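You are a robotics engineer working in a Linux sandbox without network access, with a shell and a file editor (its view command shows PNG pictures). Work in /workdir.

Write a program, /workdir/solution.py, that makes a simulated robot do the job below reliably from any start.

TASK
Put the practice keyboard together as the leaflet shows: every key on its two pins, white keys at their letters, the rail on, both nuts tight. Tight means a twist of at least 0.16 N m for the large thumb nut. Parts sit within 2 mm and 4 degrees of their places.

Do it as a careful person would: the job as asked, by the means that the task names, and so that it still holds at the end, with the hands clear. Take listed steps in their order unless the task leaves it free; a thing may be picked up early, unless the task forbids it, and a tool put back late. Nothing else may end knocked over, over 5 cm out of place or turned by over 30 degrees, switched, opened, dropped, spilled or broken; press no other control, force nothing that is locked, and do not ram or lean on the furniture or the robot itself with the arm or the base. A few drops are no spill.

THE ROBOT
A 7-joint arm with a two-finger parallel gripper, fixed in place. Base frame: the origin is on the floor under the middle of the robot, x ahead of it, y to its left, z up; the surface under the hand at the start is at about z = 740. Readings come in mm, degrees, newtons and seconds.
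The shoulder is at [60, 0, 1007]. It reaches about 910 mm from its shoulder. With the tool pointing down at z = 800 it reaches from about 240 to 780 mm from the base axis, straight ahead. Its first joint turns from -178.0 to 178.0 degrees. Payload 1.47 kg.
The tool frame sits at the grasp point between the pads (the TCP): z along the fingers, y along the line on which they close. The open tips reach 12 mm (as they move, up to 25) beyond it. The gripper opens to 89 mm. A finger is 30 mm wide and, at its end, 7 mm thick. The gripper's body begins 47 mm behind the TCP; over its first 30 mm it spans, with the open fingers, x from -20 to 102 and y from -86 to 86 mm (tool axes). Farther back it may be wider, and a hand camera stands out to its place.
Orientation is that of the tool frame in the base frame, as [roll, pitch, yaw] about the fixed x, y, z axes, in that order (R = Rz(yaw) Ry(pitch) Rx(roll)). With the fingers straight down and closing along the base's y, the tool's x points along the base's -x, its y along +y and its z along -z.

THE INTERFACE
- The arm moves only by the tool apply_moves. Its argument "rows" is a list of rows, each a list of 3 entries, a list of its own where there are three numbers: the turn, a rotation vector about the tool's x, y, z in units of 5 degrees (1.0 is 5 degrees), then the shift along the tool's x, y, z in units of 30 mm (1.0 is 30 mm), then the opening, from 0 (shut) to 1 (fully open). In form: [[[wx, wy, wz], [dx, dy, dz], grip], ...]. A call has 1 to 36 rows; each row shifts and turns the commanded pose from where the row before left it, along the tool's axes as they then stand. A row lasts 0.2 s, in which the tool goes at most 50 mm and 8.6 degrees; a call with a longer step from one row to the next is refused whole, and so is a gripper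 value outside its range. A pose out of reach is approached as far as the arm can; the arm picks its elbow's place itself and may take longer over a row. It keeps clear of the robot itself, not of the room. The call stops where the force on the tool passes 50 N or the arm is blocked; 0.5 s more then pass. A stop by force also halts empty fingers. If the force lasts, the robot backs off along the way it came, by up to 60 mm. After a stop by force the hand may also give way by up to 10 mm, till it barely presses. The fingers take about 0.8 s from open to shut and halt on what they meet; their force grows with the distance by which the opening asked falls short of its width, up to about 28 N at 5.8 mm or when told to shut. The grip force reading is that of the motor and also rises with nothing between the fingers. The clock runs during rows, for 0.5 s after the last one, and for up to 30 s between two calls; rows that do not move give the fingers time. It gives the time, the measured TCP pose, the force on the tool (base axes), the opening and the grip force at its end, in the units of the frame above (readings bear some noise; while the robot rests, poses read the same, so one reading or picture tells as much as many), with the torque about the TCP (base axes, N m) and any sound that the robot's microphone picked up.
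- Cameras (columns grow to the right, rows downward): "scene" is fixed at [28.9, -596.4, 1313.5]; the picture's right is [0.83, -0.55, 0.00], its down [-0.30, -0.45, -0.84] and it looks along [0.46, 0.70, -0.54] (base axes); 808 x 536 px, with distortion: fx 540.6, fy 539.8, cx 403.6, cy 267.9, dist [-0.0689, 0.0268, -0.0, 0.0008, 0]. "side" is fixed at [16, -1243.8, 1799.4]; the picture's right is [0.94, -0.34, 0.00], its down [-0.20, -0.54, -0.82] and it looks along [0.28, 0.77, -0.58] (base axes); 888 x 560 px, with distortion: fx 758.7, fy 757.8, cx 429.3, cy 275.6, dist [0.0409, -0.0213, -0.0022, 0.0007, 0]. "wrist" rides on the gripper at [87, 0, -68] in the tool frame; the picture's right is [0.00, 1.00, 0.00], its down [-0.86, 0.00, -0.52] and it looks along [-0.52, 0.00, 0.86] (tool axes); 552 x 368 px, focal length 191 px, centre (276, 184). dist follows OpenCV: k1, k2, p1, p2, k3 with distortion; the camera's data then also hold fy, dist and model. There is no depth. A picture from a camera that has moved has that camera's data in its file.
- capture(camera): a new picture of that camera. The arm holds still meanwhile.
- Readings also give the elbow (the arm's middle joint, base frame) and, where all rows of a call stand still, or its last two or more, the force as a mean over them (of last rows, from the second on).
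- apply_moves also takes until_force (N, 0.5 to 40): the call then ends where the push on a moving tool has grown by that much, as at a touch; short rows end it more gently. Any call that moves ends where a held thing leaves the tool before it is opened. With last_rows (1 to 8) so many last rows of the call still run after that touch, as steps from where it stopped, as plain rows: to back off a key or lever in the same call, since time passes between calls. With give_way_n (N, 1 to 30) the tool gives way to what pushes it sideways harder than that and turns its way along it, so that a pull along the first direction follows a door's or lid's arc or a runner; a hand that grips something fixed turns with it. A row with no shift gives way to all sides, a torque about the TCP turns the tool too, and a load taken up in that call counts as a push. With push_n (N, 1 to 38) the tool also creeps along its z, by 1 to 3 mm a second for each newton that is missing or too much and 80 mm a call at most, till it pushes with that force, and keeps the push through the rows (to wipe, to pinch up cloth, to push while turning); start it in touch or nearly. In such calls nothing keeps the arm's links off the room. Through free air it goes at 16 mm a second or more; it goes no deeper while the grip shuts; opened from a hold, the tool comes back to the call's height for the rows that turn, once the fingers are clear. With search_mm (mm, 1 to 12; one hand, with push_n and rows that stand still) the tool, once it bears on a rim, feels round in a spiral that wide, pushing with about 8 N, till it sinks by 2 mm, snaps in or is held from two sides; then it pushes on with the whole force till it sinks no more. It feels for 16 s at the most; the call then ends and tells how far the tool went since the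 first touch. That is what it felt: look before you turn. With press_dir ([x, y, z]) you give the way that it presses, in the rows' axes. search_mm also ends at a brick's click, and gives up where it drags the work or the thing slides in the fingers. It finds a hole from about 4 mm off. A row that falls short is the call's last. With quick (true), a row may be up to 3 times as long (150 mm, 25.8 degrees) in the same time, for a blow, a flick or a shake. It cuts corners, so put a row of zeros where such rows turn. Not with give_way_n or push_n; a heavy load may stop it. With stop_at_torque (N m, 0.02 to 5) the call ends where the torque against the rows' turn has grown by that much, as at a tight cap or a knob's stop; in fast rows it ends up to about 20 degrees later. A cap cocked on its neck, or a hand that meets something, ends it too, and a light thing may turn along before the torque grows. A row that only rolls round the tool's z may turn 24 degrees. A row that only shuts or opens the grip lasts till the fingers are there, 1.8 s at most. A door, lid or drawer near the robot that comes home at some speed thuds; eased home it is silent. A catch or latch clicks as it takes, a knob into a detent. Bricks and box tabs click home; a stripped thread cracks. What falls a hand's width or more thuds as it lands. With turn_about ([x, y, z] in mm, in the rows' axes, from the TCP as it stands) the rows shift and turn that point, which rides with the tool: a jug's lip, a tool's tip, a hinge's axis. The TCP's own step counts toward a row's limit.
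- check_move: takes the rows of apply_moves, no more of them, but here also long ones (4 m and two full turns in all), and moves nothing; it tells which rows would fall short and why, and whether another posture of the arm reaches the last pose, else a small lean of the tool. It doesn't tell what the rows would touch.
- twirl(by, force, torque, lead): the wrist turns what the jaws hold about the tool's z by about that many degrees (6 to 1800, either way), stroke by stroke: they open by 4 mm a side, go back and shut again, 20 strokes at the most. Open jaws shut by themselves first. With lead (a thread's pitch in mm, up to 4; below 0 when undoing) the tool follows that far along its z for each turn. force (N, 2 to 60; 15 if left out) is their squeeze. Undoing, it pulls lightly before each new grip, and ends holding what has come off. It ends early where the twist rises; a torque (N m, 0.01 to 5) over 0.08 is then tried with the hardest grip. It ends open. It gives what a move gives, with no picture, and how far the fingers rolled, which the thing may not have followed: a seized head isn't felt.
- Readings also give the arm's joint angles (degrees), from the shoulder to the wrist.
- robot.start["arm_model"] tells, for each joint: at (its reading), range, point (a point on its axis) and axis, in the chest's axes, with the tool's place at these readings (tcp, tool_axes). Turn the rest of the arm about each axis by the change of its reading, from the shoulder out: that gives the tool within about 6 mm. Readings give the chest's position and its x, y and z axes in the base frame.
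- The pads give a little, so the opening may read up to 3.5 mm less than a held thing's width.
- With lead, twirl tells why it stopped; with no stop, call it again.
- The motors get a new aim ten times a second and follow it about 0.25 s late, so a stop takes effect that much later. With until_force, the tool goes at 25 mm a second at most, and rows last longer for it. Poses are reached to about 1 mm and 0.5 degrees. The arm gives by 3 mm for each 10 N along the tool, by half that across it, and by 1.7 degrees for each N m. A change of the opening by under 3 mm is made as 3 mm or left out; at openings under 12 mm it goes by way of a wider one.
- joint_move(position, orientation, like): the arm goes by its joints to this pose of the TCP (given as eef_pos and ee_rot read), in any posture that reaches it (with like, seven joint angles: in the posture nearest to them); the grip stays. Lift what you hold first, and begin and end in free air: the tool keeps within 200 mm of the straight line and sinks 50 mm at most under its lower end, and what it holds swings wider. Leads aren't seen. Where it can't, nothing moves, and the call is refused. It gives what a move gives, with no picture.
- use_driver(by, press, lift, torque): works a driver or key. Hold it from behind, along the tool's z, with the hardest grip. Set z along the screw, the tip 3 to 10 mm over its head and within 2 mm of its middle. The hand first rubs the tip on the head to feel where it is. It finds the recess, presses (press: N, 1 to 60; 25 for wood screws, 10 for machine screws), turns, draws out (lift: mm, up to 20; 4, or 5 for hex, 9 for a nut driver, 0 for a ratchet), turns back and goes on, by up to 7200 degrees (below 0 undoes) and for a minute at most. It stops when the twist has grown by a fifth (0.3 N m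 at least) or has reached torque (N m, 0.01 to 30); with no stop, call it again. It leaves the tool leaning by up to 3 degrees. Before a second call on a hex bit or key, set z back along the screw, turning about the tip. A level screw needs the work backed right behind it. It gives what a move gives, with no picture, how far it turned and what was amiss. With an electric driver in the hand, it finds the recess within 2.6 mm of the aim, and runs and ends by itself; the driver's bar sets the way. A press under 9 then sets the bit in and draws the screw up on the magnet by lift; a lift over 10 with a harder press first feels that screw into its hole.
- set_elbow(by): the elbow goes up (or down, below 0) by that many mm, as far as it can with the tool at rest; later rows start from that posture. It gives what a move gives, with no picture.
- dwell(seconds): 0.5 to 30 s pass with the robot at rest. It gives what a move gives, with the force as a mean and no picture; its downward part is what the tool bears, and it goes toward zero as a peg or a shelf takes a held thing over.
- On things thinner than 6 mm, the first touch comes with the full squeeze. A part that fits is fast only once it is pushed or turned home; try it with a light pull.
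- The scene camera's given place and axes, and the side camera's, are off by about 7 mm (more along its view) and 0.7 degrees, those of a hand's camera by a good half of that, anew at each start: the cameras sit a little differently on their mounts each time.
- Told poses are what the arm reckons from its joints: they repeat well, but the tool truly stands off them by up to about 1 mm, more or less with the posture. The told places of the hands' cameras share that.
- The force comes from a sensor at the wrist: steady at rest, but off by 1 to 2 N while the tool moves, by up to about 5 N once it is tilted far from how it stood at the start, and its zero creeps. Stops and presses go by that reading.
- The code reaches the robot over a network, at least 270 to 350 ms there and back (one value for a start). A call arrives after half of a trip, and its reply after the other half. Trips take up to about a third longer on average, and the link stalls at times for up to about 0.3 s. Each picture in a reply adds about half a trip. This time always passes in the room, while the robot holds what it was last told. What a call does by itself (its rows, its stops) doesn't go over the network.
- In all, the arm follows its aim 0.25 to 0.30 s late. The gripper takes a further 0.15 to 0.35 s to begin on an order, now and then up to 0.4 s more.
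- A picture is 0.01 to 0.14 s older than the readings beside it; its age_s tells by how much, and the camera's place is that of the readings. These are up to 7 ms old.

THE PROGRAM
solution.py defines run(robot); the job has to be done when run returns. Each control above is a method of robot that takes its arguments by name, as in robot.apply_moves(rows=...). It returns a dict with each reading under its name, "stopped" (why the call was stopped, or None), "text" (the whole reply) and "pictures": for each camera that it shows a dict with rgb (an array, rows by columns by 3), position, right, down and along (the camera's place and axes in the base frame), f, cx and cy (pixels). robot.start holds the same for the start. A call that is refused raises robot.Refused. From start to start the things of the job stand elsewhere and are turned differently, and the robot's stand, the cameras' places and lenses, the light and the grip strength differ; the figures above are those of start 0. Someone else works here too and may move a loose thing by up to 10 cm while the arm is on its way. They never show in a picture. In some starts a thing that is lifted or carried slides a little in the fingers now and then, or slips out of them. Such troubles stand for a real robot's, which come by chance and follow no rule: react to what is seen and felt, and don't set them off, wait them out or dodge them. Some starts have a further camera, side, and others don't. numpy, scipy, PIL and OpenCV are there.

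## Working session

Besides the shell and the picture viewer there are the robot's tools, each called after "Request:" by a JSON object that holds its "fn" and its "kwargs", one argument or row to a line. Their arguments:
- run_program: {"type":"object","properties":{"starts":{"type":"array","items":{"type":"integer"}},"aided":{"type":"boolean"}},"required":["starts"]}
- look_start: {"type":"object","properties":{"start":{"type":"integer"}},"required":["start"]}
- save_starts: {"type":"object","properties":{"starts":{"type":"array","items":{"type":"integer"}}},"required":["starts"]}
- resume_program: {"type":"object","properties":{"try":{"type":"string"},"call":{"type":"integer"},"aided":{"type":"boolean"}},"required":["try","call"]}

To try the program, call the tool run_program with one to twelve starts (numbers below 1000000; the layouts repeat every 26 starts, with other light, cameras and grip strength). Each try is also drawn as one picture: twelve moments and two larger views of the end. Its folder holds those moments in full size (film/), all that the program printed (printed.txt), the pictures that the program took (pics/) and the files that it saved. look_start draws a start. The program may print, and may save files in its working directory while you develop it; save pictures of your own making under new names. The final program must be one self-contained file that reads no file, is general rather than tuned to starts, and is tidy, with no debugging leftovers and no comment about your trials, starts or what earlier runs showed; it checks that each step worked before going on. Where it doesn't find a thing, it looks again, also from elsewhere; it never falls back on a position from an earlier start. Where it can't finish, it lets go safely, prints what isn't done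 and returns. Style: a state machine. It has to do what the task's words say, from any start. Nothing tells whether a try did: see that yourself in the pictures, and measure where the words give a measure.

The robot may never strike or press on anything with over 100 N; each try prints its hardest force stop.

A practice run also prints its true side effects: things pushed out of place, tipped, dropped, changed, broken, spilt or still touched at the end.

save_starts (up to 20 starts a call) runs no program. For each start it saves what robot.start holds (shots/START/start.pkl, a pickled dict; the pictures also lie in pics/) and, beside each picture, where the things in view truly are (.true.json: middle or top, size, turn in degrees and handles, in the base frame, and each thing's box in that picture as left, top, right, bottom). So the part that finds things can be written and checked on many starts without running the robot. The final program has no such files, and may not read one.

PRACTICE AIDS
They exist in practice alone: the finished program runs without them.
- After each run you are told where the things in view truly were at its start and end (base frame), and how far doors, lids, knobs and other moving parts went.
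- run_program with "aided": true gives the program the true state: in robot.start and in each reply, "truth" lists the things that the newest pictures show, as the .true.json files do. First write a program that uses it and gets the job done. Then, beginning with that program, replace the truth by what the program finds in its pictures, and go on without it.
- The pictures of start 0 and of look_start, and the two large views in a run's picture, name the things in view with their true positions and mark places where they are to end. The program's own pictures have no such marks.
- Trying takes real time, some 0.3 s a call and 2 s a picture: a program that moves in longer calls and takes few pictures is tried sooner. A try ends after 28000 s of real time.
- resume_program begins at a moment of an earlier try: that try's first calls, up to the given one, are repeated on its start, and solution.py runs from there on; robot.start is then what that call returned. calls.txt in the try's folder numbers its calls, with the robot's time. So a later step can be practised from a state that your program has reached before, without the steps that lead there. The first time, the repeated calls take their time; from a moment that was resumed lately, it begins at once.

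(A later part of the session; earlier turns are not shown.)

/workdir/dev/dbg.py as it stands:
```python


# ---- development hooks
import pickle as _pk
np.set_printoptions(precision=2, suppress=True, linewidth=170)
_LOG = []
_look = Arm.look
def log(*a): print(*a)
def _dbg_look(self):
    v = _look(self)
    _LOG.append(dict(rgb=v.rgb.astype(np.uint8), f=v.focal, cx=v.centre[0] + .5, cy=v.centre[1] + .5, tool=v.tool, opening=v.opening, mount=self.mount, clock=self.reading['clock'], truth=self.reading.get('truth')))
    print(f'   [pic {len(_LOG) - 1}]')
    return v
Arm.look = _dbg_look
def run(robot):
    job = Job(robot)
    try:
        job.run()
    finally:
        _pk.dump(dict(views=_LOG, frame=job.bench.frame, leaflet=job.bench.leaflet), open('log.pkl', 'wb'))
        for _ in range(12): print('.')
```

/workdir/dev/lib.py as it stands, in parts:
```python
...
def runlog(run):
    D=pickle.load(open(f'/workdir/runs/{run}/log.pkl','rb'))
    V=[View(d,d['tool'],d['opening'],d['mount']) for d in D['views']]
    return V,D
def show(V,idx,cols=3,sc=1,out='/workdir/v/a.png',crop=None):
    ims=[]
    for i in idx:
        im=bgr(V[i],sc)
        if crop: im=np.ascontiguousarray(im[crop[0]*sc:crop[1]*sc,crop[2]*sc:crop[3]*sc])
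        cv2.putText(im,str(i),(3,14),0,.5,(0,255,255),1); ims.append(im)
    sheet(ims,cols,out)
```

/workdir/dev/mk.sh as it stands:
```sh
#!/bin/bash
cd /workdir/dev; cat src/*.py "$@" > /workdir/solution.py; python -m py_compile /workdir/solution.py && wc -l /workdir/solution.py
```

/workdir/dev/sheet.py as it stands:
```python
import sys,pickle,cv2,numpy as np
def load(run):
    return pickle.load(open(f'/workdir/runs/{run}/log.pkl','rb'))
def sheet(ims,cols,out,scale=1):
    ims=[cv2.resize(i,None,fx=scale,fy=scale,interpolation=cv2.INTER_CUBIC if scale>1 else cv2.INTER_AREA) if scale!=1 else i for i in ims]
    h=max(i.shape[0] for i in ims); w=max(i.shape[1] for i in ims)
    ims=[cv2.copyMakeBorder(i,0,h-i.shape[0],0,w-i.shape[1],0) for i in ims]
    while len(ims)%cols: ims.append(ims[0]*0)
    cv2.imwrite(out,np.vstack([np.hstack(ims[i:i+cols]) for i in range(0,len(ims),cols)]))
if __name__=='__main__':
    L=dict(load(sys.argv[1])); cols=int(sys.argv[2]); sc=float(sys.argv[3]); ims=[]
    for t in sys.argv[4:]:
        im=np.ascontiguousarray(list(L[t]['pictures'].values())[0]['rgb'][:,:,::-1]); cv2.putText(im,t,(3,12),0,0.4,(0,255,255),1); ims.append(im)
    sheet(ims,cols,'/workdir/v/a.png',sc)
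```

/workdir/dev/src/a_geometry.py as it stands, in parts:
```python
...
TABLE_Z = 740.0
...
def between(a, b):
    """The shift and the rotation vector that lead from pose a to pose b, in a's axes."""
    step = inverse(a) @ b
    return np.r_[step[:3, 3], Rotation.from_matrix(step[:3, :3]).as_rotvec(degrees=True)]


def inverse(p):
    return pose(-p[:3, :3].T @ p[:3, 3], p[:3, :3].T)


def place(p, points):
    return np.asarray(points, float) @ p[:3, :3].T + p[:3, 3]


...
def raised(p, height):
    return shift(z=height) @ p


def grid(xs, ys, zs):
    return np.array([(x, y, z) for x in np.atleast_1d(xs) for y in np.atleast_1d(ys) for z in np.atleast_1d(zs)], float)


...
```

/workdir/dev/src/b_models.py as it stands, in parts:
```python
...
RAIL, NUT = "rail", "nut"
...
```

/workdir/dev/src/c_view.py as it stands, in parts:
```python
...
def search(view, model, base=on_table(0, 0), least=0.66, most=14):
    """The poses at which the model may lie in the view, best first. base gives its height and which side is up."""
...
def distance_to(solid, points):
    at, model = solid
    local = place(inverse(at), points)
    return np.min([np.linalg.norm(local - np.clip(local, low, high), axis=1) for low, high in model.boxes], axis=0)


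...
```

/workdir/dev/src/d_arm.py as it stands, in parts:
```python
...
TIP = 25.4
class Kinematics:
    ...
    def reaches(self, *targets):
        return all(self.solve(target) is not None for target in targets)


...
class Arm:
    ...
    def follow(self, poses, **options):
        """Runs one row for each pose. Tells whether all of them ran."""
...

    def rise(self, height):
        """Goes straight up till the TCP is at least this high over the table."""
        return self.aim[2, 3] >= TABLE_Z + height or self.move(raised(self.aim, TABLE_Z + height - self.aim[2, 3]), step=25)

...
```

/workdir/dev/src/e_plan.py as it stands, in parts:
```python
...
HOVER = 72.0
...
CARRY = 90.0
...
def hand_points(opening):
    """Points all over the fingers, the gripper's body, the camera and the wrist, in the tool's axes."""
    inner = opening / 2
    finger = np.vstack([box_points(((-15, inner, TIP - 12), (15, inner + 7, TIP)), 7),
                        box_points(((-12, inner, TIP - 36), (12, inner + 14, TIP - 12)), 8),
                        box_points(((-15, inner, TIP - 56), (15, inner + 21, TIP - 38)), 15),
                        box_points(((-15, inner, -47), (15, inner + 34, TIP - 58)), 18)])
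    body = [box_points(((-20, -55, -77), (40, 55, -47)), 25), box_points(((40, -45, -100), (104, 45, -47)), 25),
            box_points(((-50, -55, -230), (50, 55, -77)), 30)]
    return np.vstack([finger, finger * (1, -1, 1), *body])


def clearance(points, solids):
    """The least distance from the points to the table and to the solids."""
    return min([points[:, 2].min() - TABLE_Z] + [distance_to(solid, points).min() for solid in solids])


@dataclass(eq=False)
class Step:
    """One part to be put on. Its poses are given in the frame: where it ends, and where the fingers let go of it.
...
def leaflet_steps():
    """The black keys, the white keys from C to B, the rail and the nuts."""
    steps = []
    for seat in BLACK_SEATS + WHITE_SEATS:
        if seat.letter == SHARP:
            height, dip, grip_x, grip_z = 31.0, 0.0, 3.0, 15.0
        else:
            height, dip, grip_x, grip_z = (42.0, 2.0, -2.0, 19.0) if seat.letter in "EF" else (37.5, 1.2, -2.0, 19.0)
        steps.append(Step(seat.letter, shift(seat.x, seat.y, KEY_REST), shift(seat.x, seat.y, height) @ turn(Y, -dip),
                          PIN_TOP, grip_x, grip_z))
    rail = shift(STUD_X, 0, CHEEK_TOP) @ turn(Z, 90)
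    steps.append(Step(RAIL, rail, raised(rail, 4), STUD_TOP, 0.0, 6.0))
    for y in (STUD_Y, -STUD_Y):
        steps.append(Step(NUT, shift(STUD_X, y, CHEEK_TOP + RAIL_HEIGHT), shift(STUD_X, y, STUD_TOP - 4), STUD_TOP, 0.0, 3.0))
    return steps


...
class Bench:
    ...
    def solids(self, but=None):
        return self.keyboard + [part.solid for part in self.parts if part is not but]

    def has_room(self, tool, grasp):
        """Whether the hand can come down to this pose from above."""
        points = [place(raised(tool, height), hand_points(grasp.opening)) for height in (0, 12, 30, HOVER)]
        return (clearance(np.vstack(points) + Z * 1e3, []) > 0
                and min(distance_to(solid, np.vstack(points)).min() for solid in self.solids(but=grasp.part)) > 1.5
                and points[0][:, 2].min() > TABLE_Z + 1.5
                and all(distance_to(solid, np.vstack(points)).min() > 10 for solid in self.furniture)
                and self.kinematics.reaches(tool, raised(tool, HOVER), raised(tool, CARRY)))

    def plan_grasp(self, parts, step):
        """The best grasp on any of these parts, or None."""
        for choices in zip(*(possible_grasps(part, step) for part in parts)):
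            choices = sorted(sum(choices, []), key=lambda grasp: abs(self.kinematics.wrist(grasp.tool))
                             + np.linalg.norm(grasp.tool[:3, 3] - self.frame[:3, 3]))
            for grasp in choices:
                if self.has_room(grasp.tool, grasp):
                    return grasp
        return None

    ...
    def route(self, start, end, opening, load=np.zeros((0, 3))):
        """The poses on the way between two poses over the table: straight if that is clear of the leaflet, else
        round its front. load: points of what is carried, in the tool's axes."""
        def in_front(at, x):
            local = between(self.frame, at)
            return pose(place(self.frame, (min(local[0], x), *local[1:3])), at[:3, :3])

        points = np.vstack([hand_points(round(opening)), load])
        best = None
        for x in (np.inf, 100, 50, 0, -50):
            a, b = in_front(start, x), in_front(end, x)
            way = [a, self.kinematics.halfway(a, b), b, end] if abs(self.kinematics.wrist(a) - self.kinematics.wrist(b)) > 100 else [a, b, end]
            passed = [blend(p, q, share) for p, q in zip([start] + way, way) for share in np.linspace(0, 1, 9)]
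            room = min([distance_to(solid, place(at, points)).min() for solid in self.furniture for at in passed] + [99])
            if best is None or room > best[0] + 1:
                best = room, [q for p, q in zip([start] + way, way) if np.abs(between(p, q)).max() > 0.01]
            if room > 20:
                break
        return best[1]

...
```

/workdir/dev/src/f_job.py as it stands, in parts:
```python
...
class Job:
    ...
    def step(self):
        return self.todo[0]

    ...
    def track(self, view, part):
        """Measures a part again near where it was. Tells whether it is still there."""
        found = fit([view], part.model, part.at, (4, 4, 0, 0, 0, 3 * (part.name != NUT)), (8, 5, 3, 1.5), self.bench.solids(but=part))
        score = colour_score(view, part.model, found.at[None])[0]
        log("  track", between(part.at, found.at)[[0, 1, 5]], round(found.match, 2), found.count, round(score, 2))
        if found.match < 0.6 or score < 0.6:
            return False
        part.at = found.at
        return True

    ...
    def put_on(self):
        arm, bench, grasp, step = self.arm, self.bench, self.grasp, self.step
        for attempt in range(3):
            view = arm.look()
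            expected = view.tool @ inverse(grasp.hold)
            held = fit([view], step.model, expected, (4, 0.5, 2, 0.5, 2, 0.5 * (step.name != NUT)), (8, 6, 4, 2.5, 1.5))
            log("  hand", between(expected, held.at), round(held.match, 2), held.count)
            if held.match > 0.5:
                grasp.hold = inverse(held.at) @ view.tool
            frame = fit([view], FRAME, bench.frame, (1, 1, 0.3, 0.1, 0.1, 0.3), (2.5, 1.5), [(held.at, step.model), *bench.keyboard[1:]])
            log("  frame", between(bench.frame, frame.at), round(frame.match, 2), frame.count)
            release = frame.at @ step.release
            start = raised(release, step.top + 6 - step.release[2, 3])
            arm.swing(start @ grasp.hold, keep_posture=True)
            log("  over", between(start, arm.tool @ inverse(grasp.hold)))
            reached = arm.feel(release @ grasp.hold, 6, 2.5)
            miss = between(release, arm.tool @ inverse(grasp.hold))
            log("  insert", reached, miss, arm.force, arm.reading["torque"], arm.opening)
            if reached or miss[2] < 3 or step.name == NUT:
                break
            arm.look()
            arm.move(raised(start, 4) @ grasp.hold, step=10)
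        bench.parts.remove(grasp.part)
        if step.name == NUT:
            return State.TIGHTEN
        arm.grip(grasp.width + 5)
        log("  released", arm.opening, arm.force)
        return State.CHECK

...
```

View /workdir/v/a.png

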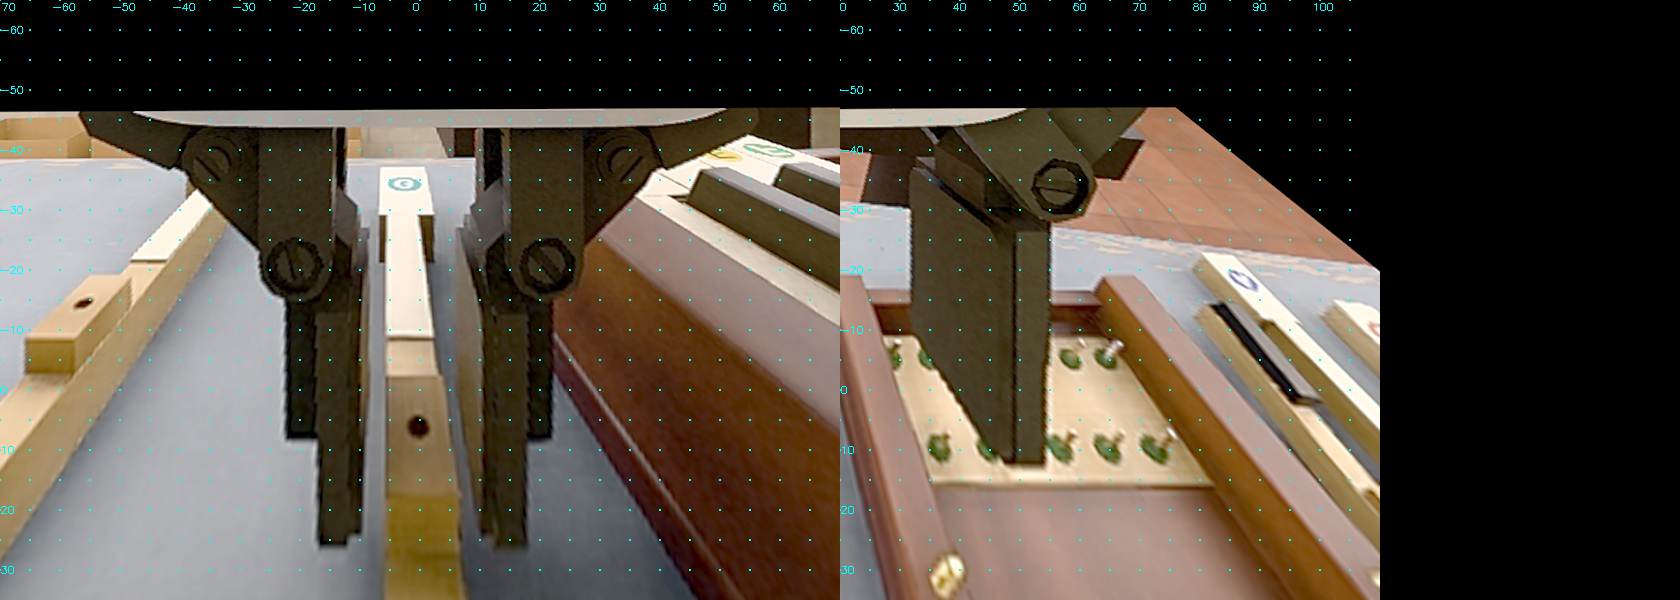

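```bash
cd /workdir/dev && python - <<'E'
p='src/e_plan.py'; s=open(p).read()
a=s.index("    inner = opening / 2"); b=s.index("    body = [")
s=s[:a]+'''    rises, thickness = np.arange(0, 73, 4), ((0, 11, 12, 37, 38, 49, 63, 72), (7, 7, 13, 13, 18, 18, 31, 50))
    finger = np.vstack([grid(np.linspace(-15, 15, 5), opening / 2 + np.array([0, outer]), TIP - rise)
                        for rise, outer in zip(rises, np.interp(rises, *thickness))])
'''+s[b:]
s=s.replace("31.0, 0.0, 3.0, 15.0","31.0, 0.0, 3.0, 17.0")
a=s.index("def clearance("); b=s.index("@dataclass(eq=False)\nclass Step")
s=s[:a]+'''def clearance(points, solids):
    return min((distance_to(solid, points).min() for solid in solids), default=np.inf)


'''+s[b:]
a=s.index("        points = [place(raised(tool, height)"); b=s.index("    def plan_grasp")
s=s[:a]+'''        points = np.vstack([place(raised(tool, height), hand_points(grasp.opening)) for height in (0, 20, HOVER)])
        return (points[:, 2].min() > TABLE_Z + 1.5 and clearance(points, self.furniture) > 10
                and clearance(points[points[:, 2] < TABLE_Z + 100], self.solids(but=grasp.part)) > 1.5
                and self.kinematics.reaches(tool, raised(tool, CARRY)))

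'''+s[b:]
s=s.replace("if min(distance_to(solid, place(spot.at, outline)).min() for solid in solids) > 20 \\","if clearance(place(spot.at, outline), solids) > 20 \\")
s=s.replace("room = min([distance_to(solid, place(at, points)).min() for solid in self.furniture for at in passed] + [99])","room = clearance(np.vstack([place(at, points) for at in passed]), self.furniture)")
open(p,'w').write(s)

p='src/d_arm.py'; s=open(p).read()
s=s.replace('''    def rise(self, height):''','''    def search(self, force, width):
        """Presses straight down, feels round for the hole, and pushes on till it sinks no more."""
        self.follow([self.aim] * 3, push_n=force, search_mm=width, press_dir=(-self.aim[2, :3]).tolist())
        self.aim = self.tool

    def rise(self, height):''')
open(p,'w').write(s)

p='src/f_job.py'; s=open(p).read()
s=s.replace("if found.match < 0.6 or score < 0.6:","if found.match < 0.6:")
s=s.replace("(1, 1, 0.3, 0.1, 0.1, 0.3), (2.5, 1.5)","(1.5, 1.5, 1, 0.1, 0.1, 0.3), (2.5, 1.5)")
s=s.replace('''            if reached or miss[2] < 3 or step.name == NUT:
                break
''','''            if not reached and miss[2] > 2 and step.name != NUT:
                arm.search(6, 3)
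                miss = between(release, arm.tool @ inverse(grasp.hold))
                log("  search", miss, arm.force, arm.reading["torque"], arm.opening, arm.reading["stopped"])
            if miss[2] < 3 or step.name == NUT:
                break
''')
open(p,'w').write(s)
p='dbg.py'; s=open(p).read()
s=s.replace("def log(*a): print(*a)","_TXT = open('log.txt', 'w')\ndef log(*a): print(*a, file=_TXT, flush=True)").replace("print(f'   [pic","log(f'   [pic").replace("        for _ in range(12): print('.')\n","")
open(p,'w').write(s)
E
./mk.sh dbg.py; python w5.py | head -30
```

```text
1118 /workdir/solution.py
0 0s rail:x[60. -0.] lean10 w-16->[ 20. 180.   0.]
1 1s black:x[-30.   0.] lean0 w-35->[  20. -300.    0.] rail:x[0. 0.] lean32 w-78->[ 20. 180.   0.] nut:x[0. 0.] lean10 w4->[  20. -180.    0.]
2 2s D:x[-60.   0.] lean10 w61->[  20. -240.    0.] rail:x[0. 0.] lean32 w-71->[-30. 180.   0.] nut:x[0. 0.] lean10 w1->[  20. -180.    0.] nut:x[0. 0.] lean10 w-125->[  20. -180.    0.]
3 0s D:x[-30.   0.] lean10 w45->[ 20. 370.   0.] rail:x[60. -0.] lean20 w50->[ 20. 180.   0.]
4 0s D:x[-30.   0.] lean0 w42->[  20. -260.    0.] rail:x[30. -0.] lean0 w-60->[ 20. 180.   0.]
5 1s black:x[60. -0.] lean0 w-20->[  20. -180.    0.] nut:x[0. 0.] lean20 w131->[  20. -180.    0.] nut:x[0. 0.] lean32 w117->[  20. -180.    0.]
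6 0s nut:x[0. 0.] lean10 w-2->[  20. -180.    0.]
7 1s D:x[0. 0.] lean32 w79->[ 20. 210.   0.] rail:x[-60.   0.] lean20 w-72->[ 20. 180.   0.] nut:w75
8 0s D:x[-30.   0.] lean0 w69->[ 20. 400.   0.]
9 1s rail:x[60. -0.] lean0 w-71->[ 20. 180.   0.] nut:x[0. 0.] lean20 w-0->[  20. -180.    0.]
10 0s rail:x[60. -0.] lean0 w-60->[ 20. 180.   0.] nut:w120 nut:x[0. 0.] lean30 w116->[  20. -180.    0.]
11 0s D:x[-30.   0.] lean10 w22->[ 20. 350.   0.] rail:x[-30.   0.] lean10 w-62->[ 20. 180.   0.] nut:x[0. 0.] lean10 w7->[  20. -180.    0.]
12 0s black:x[-30.   0.] lean0 w-43->[  20. -300.    0.] D:x[-30.   0.] lean20 w53->[ 20. 190.   0.] rail:x[60. -0.] lean0 w-70->[ 20. 180.   0.]
13 0s 
14 0s 
15 1s black:x[-60.   0.] lean10 w-44->[  20. -290.    0.] rail:x[60. -0.] lean10 w-75->[ 20. 180.   0.] nut:x[0. 0.] lean10 w8->[  20. -180.    0.]
16 0s D:x[-30.   0.] lean0 w49->[ 20. 180.   0.]
17 1s D:x[0. 0.] lean32 w65->[ 20. 370.   0.] nut:w-77 nut:w105
18 0s 
19 1s nut:x[0. 0.] lean36 w99->[  20. -180.    0.]
20 0s D:w-153 rail:x[30. -0.] lean10 w42->[ 20. 210.   0.] nut:w128
21 0s 
22 1s black:w-77 black:x[0. 0.] lean32 w-18->[  20. -290.    0.] nut:x[0. 0.] lean10 w-2->[  20. -180.    0.] nut:x[0. 0.] lean10 w-6->[  20. -180.    0.]
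23 1s black:x[-30.   0.] lean10 w-38->[  20. -290.    0.] D:x[60. -0.] lean0 w75->[ 20. 220.   0.] rail:x[0. 0.] lean32 w-81->[ 20. 220.   0.] nut:x[0. 0.] lean10 w6->[  20. -180.    0.]
24 0s D:x[-30.   0.] lean10 w32->[  20. -270.    0.] rail:x[30. -0.] lean10 w-65->[ 20. 180.   0.] nut:w162
25 0s 
```

Request:
{"fn": "run_program", "kwargs": {
  "starts": [13,10,16,0],
  "aided": true
}}

```text
start 13: the program ran to its end; ended at 658 s after 274 calls; force stops 0; side effects: none; picture: runs/011_start13/film.png
truly, at the start (base frame, mm): key frame middle [467.0, 67.0, 779.0], turned -96.0 degrees; white c key middle [440.0, -182.0, 753.0], turned -87.0 degrees; black key middle [467.0, 284.0, 755.0], turned -92.0 degrees; white d key middle [394.0, 524.0, 753.0], turned -84.0 degrees; black key middle [416.0, -370.0, 755.0], turned -85.0 degrees; white e key middle [417.0, 378.0, 753.0], turned -90.0 degrees; white f key middle [501.0, -304.0, 753.0], turned -91.0 degrees; black key middle [442.0, -86.0, 755.0], turned -89.0 degrees; white g key middle [404.0, 243.0, 753.0], turned -90.0 degrees; black key middle [481.0, -231.0, 755.0], turned -84.0 degrees; white a key middle [429.0, -121.0, 753.0], turned -90.0 degrees; black key middle [396.0, 417.0, 755.0], turned -91.0 degrees; white b key middle [395.0, 338.0, 753.0], turned -90.0 degrees; key stop rail middle [627.0, 326.0, 747.0], turned -94.0 degrees; large thumb nut middle [625.0, -89.0, 746.0], turned -35.0 degrees; large thumb nut middle [614.0, -172.0, 746.0], turned -81.0 degrees
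truly, at the end (base frame, mm): key frame middle [467.0, 67.0, 779.0], turned -96.0 degrees; white c key middle [477.0, 137.0, 781.0], turned -96.0 degrees; black key middle [494.0, 56.0, 784.0], turned -96.0 degrees; white d key middle [487.0, 73.0, 804.0], turned 174.0 degrees; black key middle [416.0, -370.0, 755.0], turned -85.0 degrees; white e key middle [475.0, 95.0, 826.0], turned -101.0 degrees; white f key middle [501.0, -304.0, 753.0], turned -91.0 degrees; black key middle [501.0, 125.0, 783.0], turned -96.0 degrees; white g key middle [404.0, 243.0, 753.0], turned -90.0 degrees; black key middle [491.0, 29.0, 783.0], turned -96.0 degrees; white a key middle [480.0, 108.0, 802.0], turned -81.0 degrees; black key middle [488.0, 2.0, 783.0], turned -96.0 degrees; white b key middle [395.0, 338.0, 753.0], turned -90.0 degrees; key stop rail middle [627.0, 326.0, 747.0], turned -94.0 degrees; large thumb nut middle [625.0, -89.0, 746.0], turned -35.0 degrees; large thumb nut middle [614.0, -172.0, 746.0], turned -81.0 degrees
Not done: E key
Not done: F key
Not done: G key
Not done: A key
Not done: B key
Not done: rail
Not done: nut
Not done: nut

start 10: the program ran to its end; ended at 685 s after 341 calls; force stops 0; side effects: none; picture: runs/011_start10/film.png
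truly, at the start (base frame, mm): key frame middle [504.0, 110.0, 779.0], turned -90.0 degrees; white c key middle [491.0, -129.0, 753.0], turned -90.0 degrees; black key middle [501.0, 315.0, 755.0], turned -90.0 degrees; white d key middle [479.0, 541.0, 753.0], turned -92.0 degrees; black key middle [431.0, -330.0, 755.0], turned -85.0 degrees; white e key middle [477.0, 433.0, 753.0], turned -92.0 degrees; white f key middle [465.0, -258.0, 753.0], turned -92.0 degrees; black key middle [478.0, -30.0, 755.0], turned -88.0 degrees; white g key middle [467.0, 272.0, 753.0], turned -86.0 degrees; black key middle [439.0, -190.0, 755.0], turned -76.0 degrees; white a key middle [476.0, -79.0, 753.0], turned -88.0 degrees; black key middle [447.0, 486.0, 755.0], turned -91.0 degrees; white b key middle [476.0, 364.0, 753.0], turned -92.0 degrees; key stop rail middle [678.0, 386.0, 747.0], turned -92.0 degrees; large thumb nut middle [698.0, 0.0, 746.0], turned -121.0 degrees; large thumb nut middle [802.0, -38.0, 746.0], turned -95.0 degrees
truly, at the end (base frame, mm): key frame middle [504.0, 110.0, 779.0], turned -90.0 degrees; white c key middle [506.0, 181.0, 781.0], turned -90.0 degrees; black key middle [532.0, 143.0, 783.0], turned -90.0 degrees; white d key middle [506.0, 157.0, 781.0], turned -90.0 degrees; black key middle [532.0, 48.0, 783.0], turned -90.0 degrees; white e key middle [506.0, 134.0, 781.0], turned -90.0 degrees; white f key middle [506.0, 110.0, 781.0], turned -90.0 degrees; black key middle [532.0, 171.0, 783.0], turned -90.0 degrees; white g key middle [506.0, 87.0, 781.0], turned -90.0 degrees; black key middle [532.0, 102.0, 783.0], turned -90.0 degrees; white a key middle [506.0, 63.0, 781.0], turned -90.0 degrees; black key middle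 [532.0, 75.0, 783.0], turned -90.0 degrees; white b key middle [506.0, 40.0, 781.0], turned -90.0 degrees; key stop rail middle [493.0, 110.0, 798.0], turned -90.0 degrees; large thumb nut middle [531.0, 190.0, 800.0], turned -47.0 degrees; large thumb nut middle [493.0, 14.0, 817.0], turned 131.0 degrees

start 16: the program ran to its end; ended at 580 s after 268 calls; force stops 0; side effects: none; picture: runs/011_start16/film.png
truly, at the start (base frame, mm): key frame middle [415.0, 9.0, 779.0], turned -90.0 degrees; white c key middle [399.0, -228.0, 753.0], turned -89.0 degrees; black key middle [444.0, 212.0, 755.0], turned -86.0 degrees; white d key middle [495.0, 557.0, 753.0], turned -86.0 degrees; black key middle [409.0, -429.0, 755.0], turned -99.0 degrees; white e key middle [405.0, 345.0, 753.0], turned -84.0 degrees; white f key middle [448.0, -332.0, 753.0], turned -90.0 degrees; black key middle [456.0, -129.0, 755.0], turned -89.0 degrees; white g key middle [473.0, 146.0, 753.0], turned -90.0 degrees; black key middle [414.0, -275.0, 755.0], turned -96.0 degrees; white a key middle [414.0, -179.0, 753.0], turned -89.0 degrees; black key middle [486.0, 483.0, 755.0], turned -94.0 degrees; white b key middle [402.0, 265.0, 753.0], turned -89.0 degrees; key stop rail middle [605.0, 330.0, 747.0], turned 102.0 degrees; large thumb nut middle [625.0, -168.0, 746.0], turned -28.0 degrees; large thumb nut middle [634.0, -255.0, 746.0], turned -106.0 degrees
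truly, at the end (base frame, mm): key frame middle [415.0, 9.0, 779.0], turned -90.0 degrees; white c key middle [417.0, 79.0, 781.0], turned -90.0 degrees; black key middle [443.0, 42.0, 783.0], turned -90.0 degrees; white d key middle [417.0, 56.0, 781.0], turned -90.0 degrees; black key middle [443.0, -26.0, 783.0], turned -90.0 degrees; white e key middle [417.0, 33.0, 781.0], turned -90.0 degrees; white f key middle [418.0, 9.0, 781.0], turned -90.0 degrees; black key middle [443.0, 71.0, 783.0], turned -90.0 degrees; white g key middle [473.0, 146.0, 753.0], turned -90.0 degrees; black key middle [443.0, 1.0, 783.0], turned -90.0 degrees; white a key middle [414.0, -179.0, 753.0], turned -89.0 degrees; black key middle [443.0, -53.0, 783.0], turned -90.0 degrees; white b key middle [402.0, 265.0, 753.0], turned -89.0 degrees; key stop rail middle [605.0, 330.0, 747.0], turned 102.0 degrees; large thumb nut middle [625.0, -168.0, 746.0], turned -28.0 degrees; large thumb nut middle [634.0, -255.0, 746.0], turned -106.0 degrees
Not done: G key
Not done: A key
Not done: B key
Not done: rail
Not done: nut
Not done: nut

start 0: the program ran to its end; ended at 775 s after 314 calls; force stops 0; side effects: none; picture: runs/011_start0/film.png
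truly, at the start (base frame, mm): key frame middle [527.0, 119.0, 779.0], turned -98.0 degrees; white c key middle [479.0, -132.0, 753.0], turned -88.0 degrees; black key middle [521.0, 317.0, 755.0], turned -88.0 degrees; white d key middle [452.0, 573.0, 753.0], turned -72.0 degrees; black key middle [461.0, -299.0, 755.0], turned -94.0 degrees; white e key middle [475.0, 436.0, 753.0], turned -90.0 degrees; white f key middle [556.0, -238.0, 753.0], turned -86.0 degrees; black key middle [468.0, -36.0, 755.0], turned -89.0 degrees; white g key middle [495.0, 277.0, 753.0], turned -89.0 degrees; black key middle [494.0, -183.0, 755.0], turned -89.0 degrees; white a key middle [451.0, -77.0, 753.0], turned -92.0 degrees; black key middle [485.0, 472.0, 755.0], turned -92.0 degrees; white b key middle [460.0, 369.0, 753.0], turned -89.0 degrees; key stop rail middle [706.0, 456.0, 747.0], turned -130.0 degrees; large thumb nut middle [632.0, -45.0, 746.0], turned 37.0 degrees; large thumb nut middle [662.0, -171.0, 746.0], turned -28.0 degrees
truly, at the end (base frame, mm): key frame middle [527.0, 118.0, 779.0], turned -98.0 degrees; white c key middle [539.0, 188.0, 781.0], turned -98.0 degrees; black key middle [559.0, 146.0, 783.0], turned -98.0 degrees; white d key middle [536.0, 164.0, 781.0], turned -98.0 degrees; black key middle [545.0, 53.0, 783.0], turned -98.0 degrees; white e key middle [532.0, 141.0, 781.0], turned -98.0 degrees; white f key middle [529.0, 118.0, 781.0], turned -98.0 degrees; black key middle [563.0, 175.0, 783.0], turned -98.0 degrees; white g key middle [526.0, 95.0, 781.0], turned -98.0 degrees; black key middle [553.0, 106.0, 783.0], turned -98.0 degrees; white a key middle [522.0, 71.0, 781.0], turned -98.0 degrees; black key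 middle [549.0, 79.0, 783.0], turned -98.0 degrees; white b key middle [519.0, 48.0, 781.0], turned -98.0 degrees; key stop rail middle [515.0, 120.0, 798.0], turned -98.0 degrees; large thumb nut middle [502.0, 25.0, 811.0], turned -126.0 degrees; large thumb nut middle [552.0, 215.0, 803.0], turned 43.0 degrees
```

```bash
cd /workdir/runs && for s in 10 0; do echo == $s; sed -n '/CHOOSE rail/,$p' 011_start$s/log.txt | grep -vE "^(eef|ee_rot|contact|opening|grip_|joint a|elbow|chest|torque|joints allow)|pic |APPROACH|PICK|CARRY|CHOOSE" | cut -c1-260; done
```

```text
== 10
  grasp False [-60.    0.  -28.4   0.    0.    0. ] [174.54 274.55  88.08]
  track [-0.99  0.29 -0.03] 1.0 65 0.68
  down True [-0.21  0.23 -0.3  -0.1  -0.    0.18] 22.4
  track [ 0.03 -0.37 -0.04] 1.0 61 0.63
  grip 14.8 27.6 [-0.5  0.4  0.7]
450 SET_DOWN rail
  brought True None 14.8 [-0.6  0.3  0.3] [44.5, 21.6, -8.8, 122.4, 5.3, 36.3, 31.6]
  set [ 0.05  0.39  0.32 -0.07 -0.12  0.27] [-0.4  0.2  0.5]
  grasp True [  0.    0.  -31.4   0.    0.    0. ] [ 20. 180.   0.]
  track [1.27 0.34 0.38] 0.95 89 0.71
  down True [-0.31 -0.05 -0.12 -0.07  0.12  0.12] 22.0
  track [0.17 0.14 0.01] 0.84 79 0.35
  grip 14.8 27.9 [-0.7  0.5  0.5]
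  brought True None 14.8 [-0.4  0.4  0.3] [10.5, 4.2, 3.8, 131.2, -0.2, 44.6, -75.6]
481 PUT_ON rail
  hand [-0.19  0.07  0.78 -0.04  0.13  0.06] 0.76 66
  frame [-0.17 -0.05 -0.11 -0.03  0.09 -0.05] 0.96 101
  over [ 0.1  -0.02 -0.04 -0.14  0.09 -0.12]
  insert True [ 0.05  0.08  0.46 -0.14 -0.01 -0.12] [-0.6  0.2  0.2] [-0.03, -0.08, 0.02] 14.8
  released 20.0 [-0.6  0.3  0.6]
488 CHECK rail
  rest [-0.08  0.04  0.11 -0.   -0.09 -0.23] 0.81 62
  rest [-0.21  0.05  1.48 -0.01 -0.8  -0.25] 0.89 65
  grasp True [  0.    0.  -28.4   0.   -0.   60. ] [ 191.55 -110.69   -0.23]
  track [ 1.08  0.84 -0.  ] 0.82 28 0.25
  down True [-0.15 -0.27  0.2  -0.2  -0.2  -0.1 ] 32.0
  track [ 0.01  0.35 -0.  ] 0.5 17 0.21
  grasp True [  0.    0.  -28.4   0.   -0.   60. ] [ 192.35 -110.9    -0.23]
  track [ 0.37  0.52 -0.  ] 0.82 28 0.25
  down True [ 0.21 -0.53  0.1   0.   -0.1   0.1 ] 31.6
  track [0.57 0.3  0.  ] 0.5 17 0.2
  grasp True [  0.    0.  -28.4   0.   -0.   60. ] [ 192.13 -111.09   -0.23]
  track [ 0.71  0.87 -0.  ] 0.82 28 0.25
  down True [ 0.08  0.01  0.2  -0.    0.   -0.1 ] 32.0
  track [-0.19  0.21  0.  ] 0.47 16 0.21
  grasp True [  0.    0.  -28.4   0.   -0.   60. ] [ 192.   -110.74   -0.23]
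  track [ 0.7   0.57 -0.  ] 0.82 28 0.25
  down True [ 0.    0.03 -0.2   0.    0.2  -0.1 ] 32.0
  track [-0.27  1.07  0.  ] 0.79 27 0.2
  grip 24.0 27.3 [-0.5  0.1  0.7]
  brought True None 24.0 [-0.3  0.1  0.3] [11.1, 10.6, 14.8, 123.9, -3.7, 45.7, 28.3]
577 PUT_ON nut
  hand [-0.79 -0.01 -1.24 -0.01  0.55 -0.  ] 0.79 22
  frame [-0.14 -0.05  0.17  0.   -0.01 -0.03] 0.85 51
  over [-0.19  0.58  0.63  0.13 -0.16 -0.2 ]
  insert True [ 0.86 -0.22  1.92  0.13 -0.26 -0.2 ] [-1.3 -0.5  3.6] [-0.03, -0.04, 0.02] 23.2
580 TIGHTEN nut
  twirl clock: 600.1
mean force: [-0.41, 0.35, 0.54]
fingers rolled: 130.0
strokes: 2
stopped: the grip shut on nothing ['stopped', 'text', 'clock', 'eef_pos', 'ee_rot', 'contact_force', 'mean force', 'torque', 'opening', 'grip_force', 'joint angles', 'elbow', 'chest position', 'chest axes', 'fingers rolled', 'strokes', 'truth', 'pictures']
600 CHECK nut
  rest [-0.07 -0.28  0.2   0.02 -0.    0.  ] 0.1 2
  rest [-3.59  0.33  2.18  0.1  -0.94 -0.  ] 0.3 10
  grasp False [ -4.34   7.52 -32.    20.91 -12.07 118.57] [ 296.57 -148.93   -0.23]
  track [1.19 0.04 0.  ] 0.82 28 1.0
  down True [-0.7   0.48 -0.06  0.07 -0.   -0.09] 32.0
  track [0.72 1.25 0.  ] 0.79 27 0.66
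  grip 23.2 28.0 [-0.6  0.3  0.6]
624 SET_DOWN nut
  brought True None 23.2 [-0.4  0.3  0.2] [-11.4, 15.6, -3.4, 132.1, 39.1, 33.1, 72.0]
  set [-0.04 -0.58 -0.   -0.01 -0.1  -0.17] [-0.4  0.3  0.8]
  grasp True [  0.    0.  -28.4   0.   -0.   15. ] [  20. -180.    0.]
  track [-2.23 -1.89  0.  ] 0.79 27 0.25
  down True [ 0.5  -0.12 -0.2   0.04  0.01 -0.07] 32.4
  track [-0.   -0.27  0.  ] 0.82 28 0.81
  grip 24.8 27.7 [0.  0.2 0.9]
  brought True None 24.8 [-0.2  0.1  0.3] [-3.0, 2.4, 5.0, 134.0, -0.4, 43.5, 2.0]
655 PUT_ON nut
  hand [-1.36  0.07 -1.06 -0.01  0.46 -0.  ] 0.79 23
  frame [-0.4  -0.15  0.07 -0.01 -0.01 -0.04] 0.79 52
  over [ 0.03  0.19 -0.31  0.04  0.26  0.01]
  insert False [-0.07  0.19  2.69  0.04  0.26  0.01] [-0.5  0.   1.3] [-0.01, -0.02, 0.02] 24.8
659 TIGHTEN nut
  twirl clock: 678.9
mean force: [-0.24, 0.5, 1.16]
fingers rolled: 150.0
strokes: 2
stopped: the grip shut on nothing ['stopped', 'text', 'clock', 'eef_pos', 'ee_rot', 'contact_force', 'mean force', 'torque', 'opening', 'grip_force', 'joint angles', 'elbow', 'chest position', 'chest axes', 'fingers rolled', 'strokes', 'truth', 'pictures']
679 CHECK nut
  rest [ 0.03 -0.05  0.03 -0.01 -0.01  0.  ] 0.14 3
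  rest [-1.27 -0.9   5.31 -0.18  0.09  0.  ] 0.79 26
683 RETREAT 
== 0
  grasp False [-64.41   0.   -30.62   0.    10.     0.  ] [124.11 362.63  58.69]
  track [-1.39 -3.05 -0.16] 1.0 69 0.69
  down True [ 0.07 -0.29 -0.17  0.08  0.1   0.13] 22.4
  track [-1.15  0.   -0.05] 1.0 61 0.64
  grip 14.8 27.8 [ 0.  -0.1 -0.4]
458 SET_DOWN rail
  brought True None 14.8 [ 0.   0.3 -0.7] [51.4, 25.8, -16.3, 118.7, -0.4, 29.0, 46.3]
  set [-0.07 -0.11 -0.7  -0.04  0.06 -0.17] [0.2 0.  0.3]
  grasp True [  0.    0.  -31.4   0.    0.    0. ] [ 20. 180.   0.]
  track [ 1.29  0.75 -0.07] 1.0 94 0.86
  down True [ 0.07  0.19  0.11 -0.14 -0.06  0.04] 22.0
  track [ 0.26 -0.56 -0.03] 0.93 83 0.43
  grip 14.8 28.2 [ 0.3  0.  -0.3]
  brought True None 14.8 [ 0.  -0.1 -0.9] [6.7, 8.6, 8.2, 125.7, -2.0, 45.7, -65.4]
488 PUT_ON rail
  hand [-0.07  0.05  0.56  0.03  0.07  0.1 ] 0.71 56
  frame [-0.73 -0.57  0.07 -0.09  0.05  0.03] 0.93 93
  over [ 0.01 -0.   -0.17 -0.06  0.17  0.16]
  insert True [-0.63  0.21  0.63 -0.06  0.17  0.16] [ 0.3  0.2 -0.9] [-0.03, 0.04, -0.02] 14.8
  released 20.0 [ 0.2  0.3 -0.7]
494 CHECK rail
  rest [-0.13  0.62 -0.   -0.16  0.05  0.13] 0.56 43
  rest [-1.1   0.85  2.72 -0.15  0.82  0.21] 0.77 61
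  grasp True [  0.    0.  -28.4   0.   -0.   15. ] [ 177.24 -268.02    8.6 ]
  track [-1.84  1.72  0.  ] 0.86 30 0.25
  down True [-0.38  0.31 -0.3  -0.1  -0.1  -0.2 ] 32.0
  track [-1.2  -0.46 -0.  ] 0.83 29 0.19
  grip 24.0 27.8 [ 0.4  0.  -0.4]
  brought True None 24.0 [ 0.  0. -1.] [14.2, 16.8, 10.9, 114.9, -3.8, 48.5, 35.8]
520 PUT_ON nut
  hand [-1.64 -0.15 -1.18  0.03  0.83  0.  ] 0.79 23
  frame [-1.11 -0.12 -0.59 -0.03  0.02  0.05] 0.88 56
  over [ 0.18  0.14 -0.43 -0.17  0.27 -0.06]
  insert True [ 0.77  0.68  1.96 -0.07  0.17 -0.06] [-0.7 -0.5  2.8] [-0.01, 0.07, 0.0] 24.0
523 TIGHTEN nut
  twirl clock: 543.7
mean force: [0.34, -0.01, -0.49]
fingers rolled: 130.0
strokes: 2
stopped: the grip shut on nothing ['stopped', 'text', 'clock', 'eef_pos', 'ee_rot', 'contact_force', 'mean force', 'torque', 'opening', 'grip_force', 'joint angles', 'elbow', 'chest position', 'chest axes', 'fingers rolled', 'strokes', 'truth', 'pictures']
544 CHECK nut
  rest [-0.05 -0.26  0.12  0.02 -0.   -0.  ] 0.1 2
  rest [-3.85  0.5   2.9   0.05 -2.14  0.  ] 0.36 12
548 SURVEY nut
  leaflet [220.  33.   9.]
   nut[128, -145, 9]3.1
  grasp True [  0.    0.  -28.4   0.    0.    0. ] [ 128.34 -145.31    8.6 ]
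  track [-1.37 -1.98 -0.  ] 0.82 27 0.25
  down True [ 0.28  0.24 -0.2  -0.1   0.1   0.  ] 32.0
  track [-0.61 -0.2  -0.  ] 0.82 27 0.4
  grip 24.8 27.8 [-0.1 -0.1 -0.4]
  brought True None 24.8 [ 0.3 -0.2 -1.3] [1.4, 4.0, 1.7, 131.9, 0.2, 43.9, 11.5]
603 PUT_ON nut
  hand [-2.41 -0.16 -1.99  0.05  0.59 -0.  ] 0.8 24
  frame [ 0.03 -0.66  0.74 -0.01 -0.02  0.01] 0.82 50
  over [-0.32 -0.37 -0.75  0.22 -0.03  0.19]
  insert True [ 0.08  0.3   0.74  0.22 -0.03  0.19] [-0.4 -0.1  1.7] [0.01, 0.11, 0.0] 24.8
606 TIGHTEN nut
  twirl clock: 670.4
mean force: [0.72, 0.25, -0.56]
fingers rolled: 1040.0
strokes: 7 ['stopped', 'text', 'clock', 'eef_pos', 'ee_rot', 'contact_force', 'mean force', 'torque', 'opening', 'grip_force', 'joint angles', 'elbow', 'chest position', 'chest axes', 'fingers rolled', 'strokes', 'truth', 'pictures']
  twirl clock: 732.1
mean force: [0.68, -0.27, -0.75]
fingers rolled: 900.0
strokes: 6 ['stopped', 'text', 'clock', 'eef_pos', 'ee_rot', 'contact_force', 'mean force', 'torque', 'opening', 'grip_force', 'joint angles', 'elbow', 'chest position', 'chest axes', 'fingers rolled', 'strokes', 'truth', 'pictures']
  twirl clock: 769.0
mean force: [0.14, -0.59, -0.62]
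fingers rolled: 321.0
strokes: 4
stopped: the twist at the wrist rose to the torque asked for ['stopped', 'text', 'clock', 'eef_pos', 'ee_rot', 'contact_force', 'mean force', 'torque', 'opening', 'grip_force', 'joint angles', 'elbow', 'chest position', 'chest axes', 'fingers rolled', 'strokes
769 CHECK nut
  rest [ 0.11  0.43  0.24 -0.01  0.01  0.  ] 0.74 17
  rest [ 0.01  0.68  0.19 -0.09  0.87 -0.  ] 0.86 19
773 RETREAT 
```

```bash
cd /workdir/dev && grep -nE "pic |PUT_ON nut|CHECK nut|TIGHTEN" ../runs/011_start0/log.txt | tail -32 | tr '\n' ' '; python - <<'E'
from lib import *
V,D=runlog('011_start0'); n=len(V); print(n)
show(V,[n-15,n-14,n-13,n-12,n-11,n-4,n-3,n-2,n-1],3,1)
E
```

```text
258:   [pic 52] 264:   [pic 53] 271:   [pic 54] 277:   [pic 55] 281:   [pic 56] 287:   [pic 57] 294:   [pic 58] 300:   [pic 59] 304:   [pic 60] 313:   [pic 61] 317:   [pic 62] 323:   [pic 63] 330:   [pic 64] 336:   [pic 65] 340:   [pic 66] 345:520 PUT_ON nut 346:   [pic 67] 351:523 TIGHTEN nut 367:544 CHECK nut 368:   [pic 68] 373:   [pic 69] 374:   [pic 70] 375:   [pic 71] 376:   [pic 72] 377:   [pic 73] 383:   [pic 74] 387:   [pic 75] 392:603 PUT_ON nut 393:   [pic 76] 398:606 TIGHTEN nut 442:769 CHECK nut 443:   [pic 77] 78
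```

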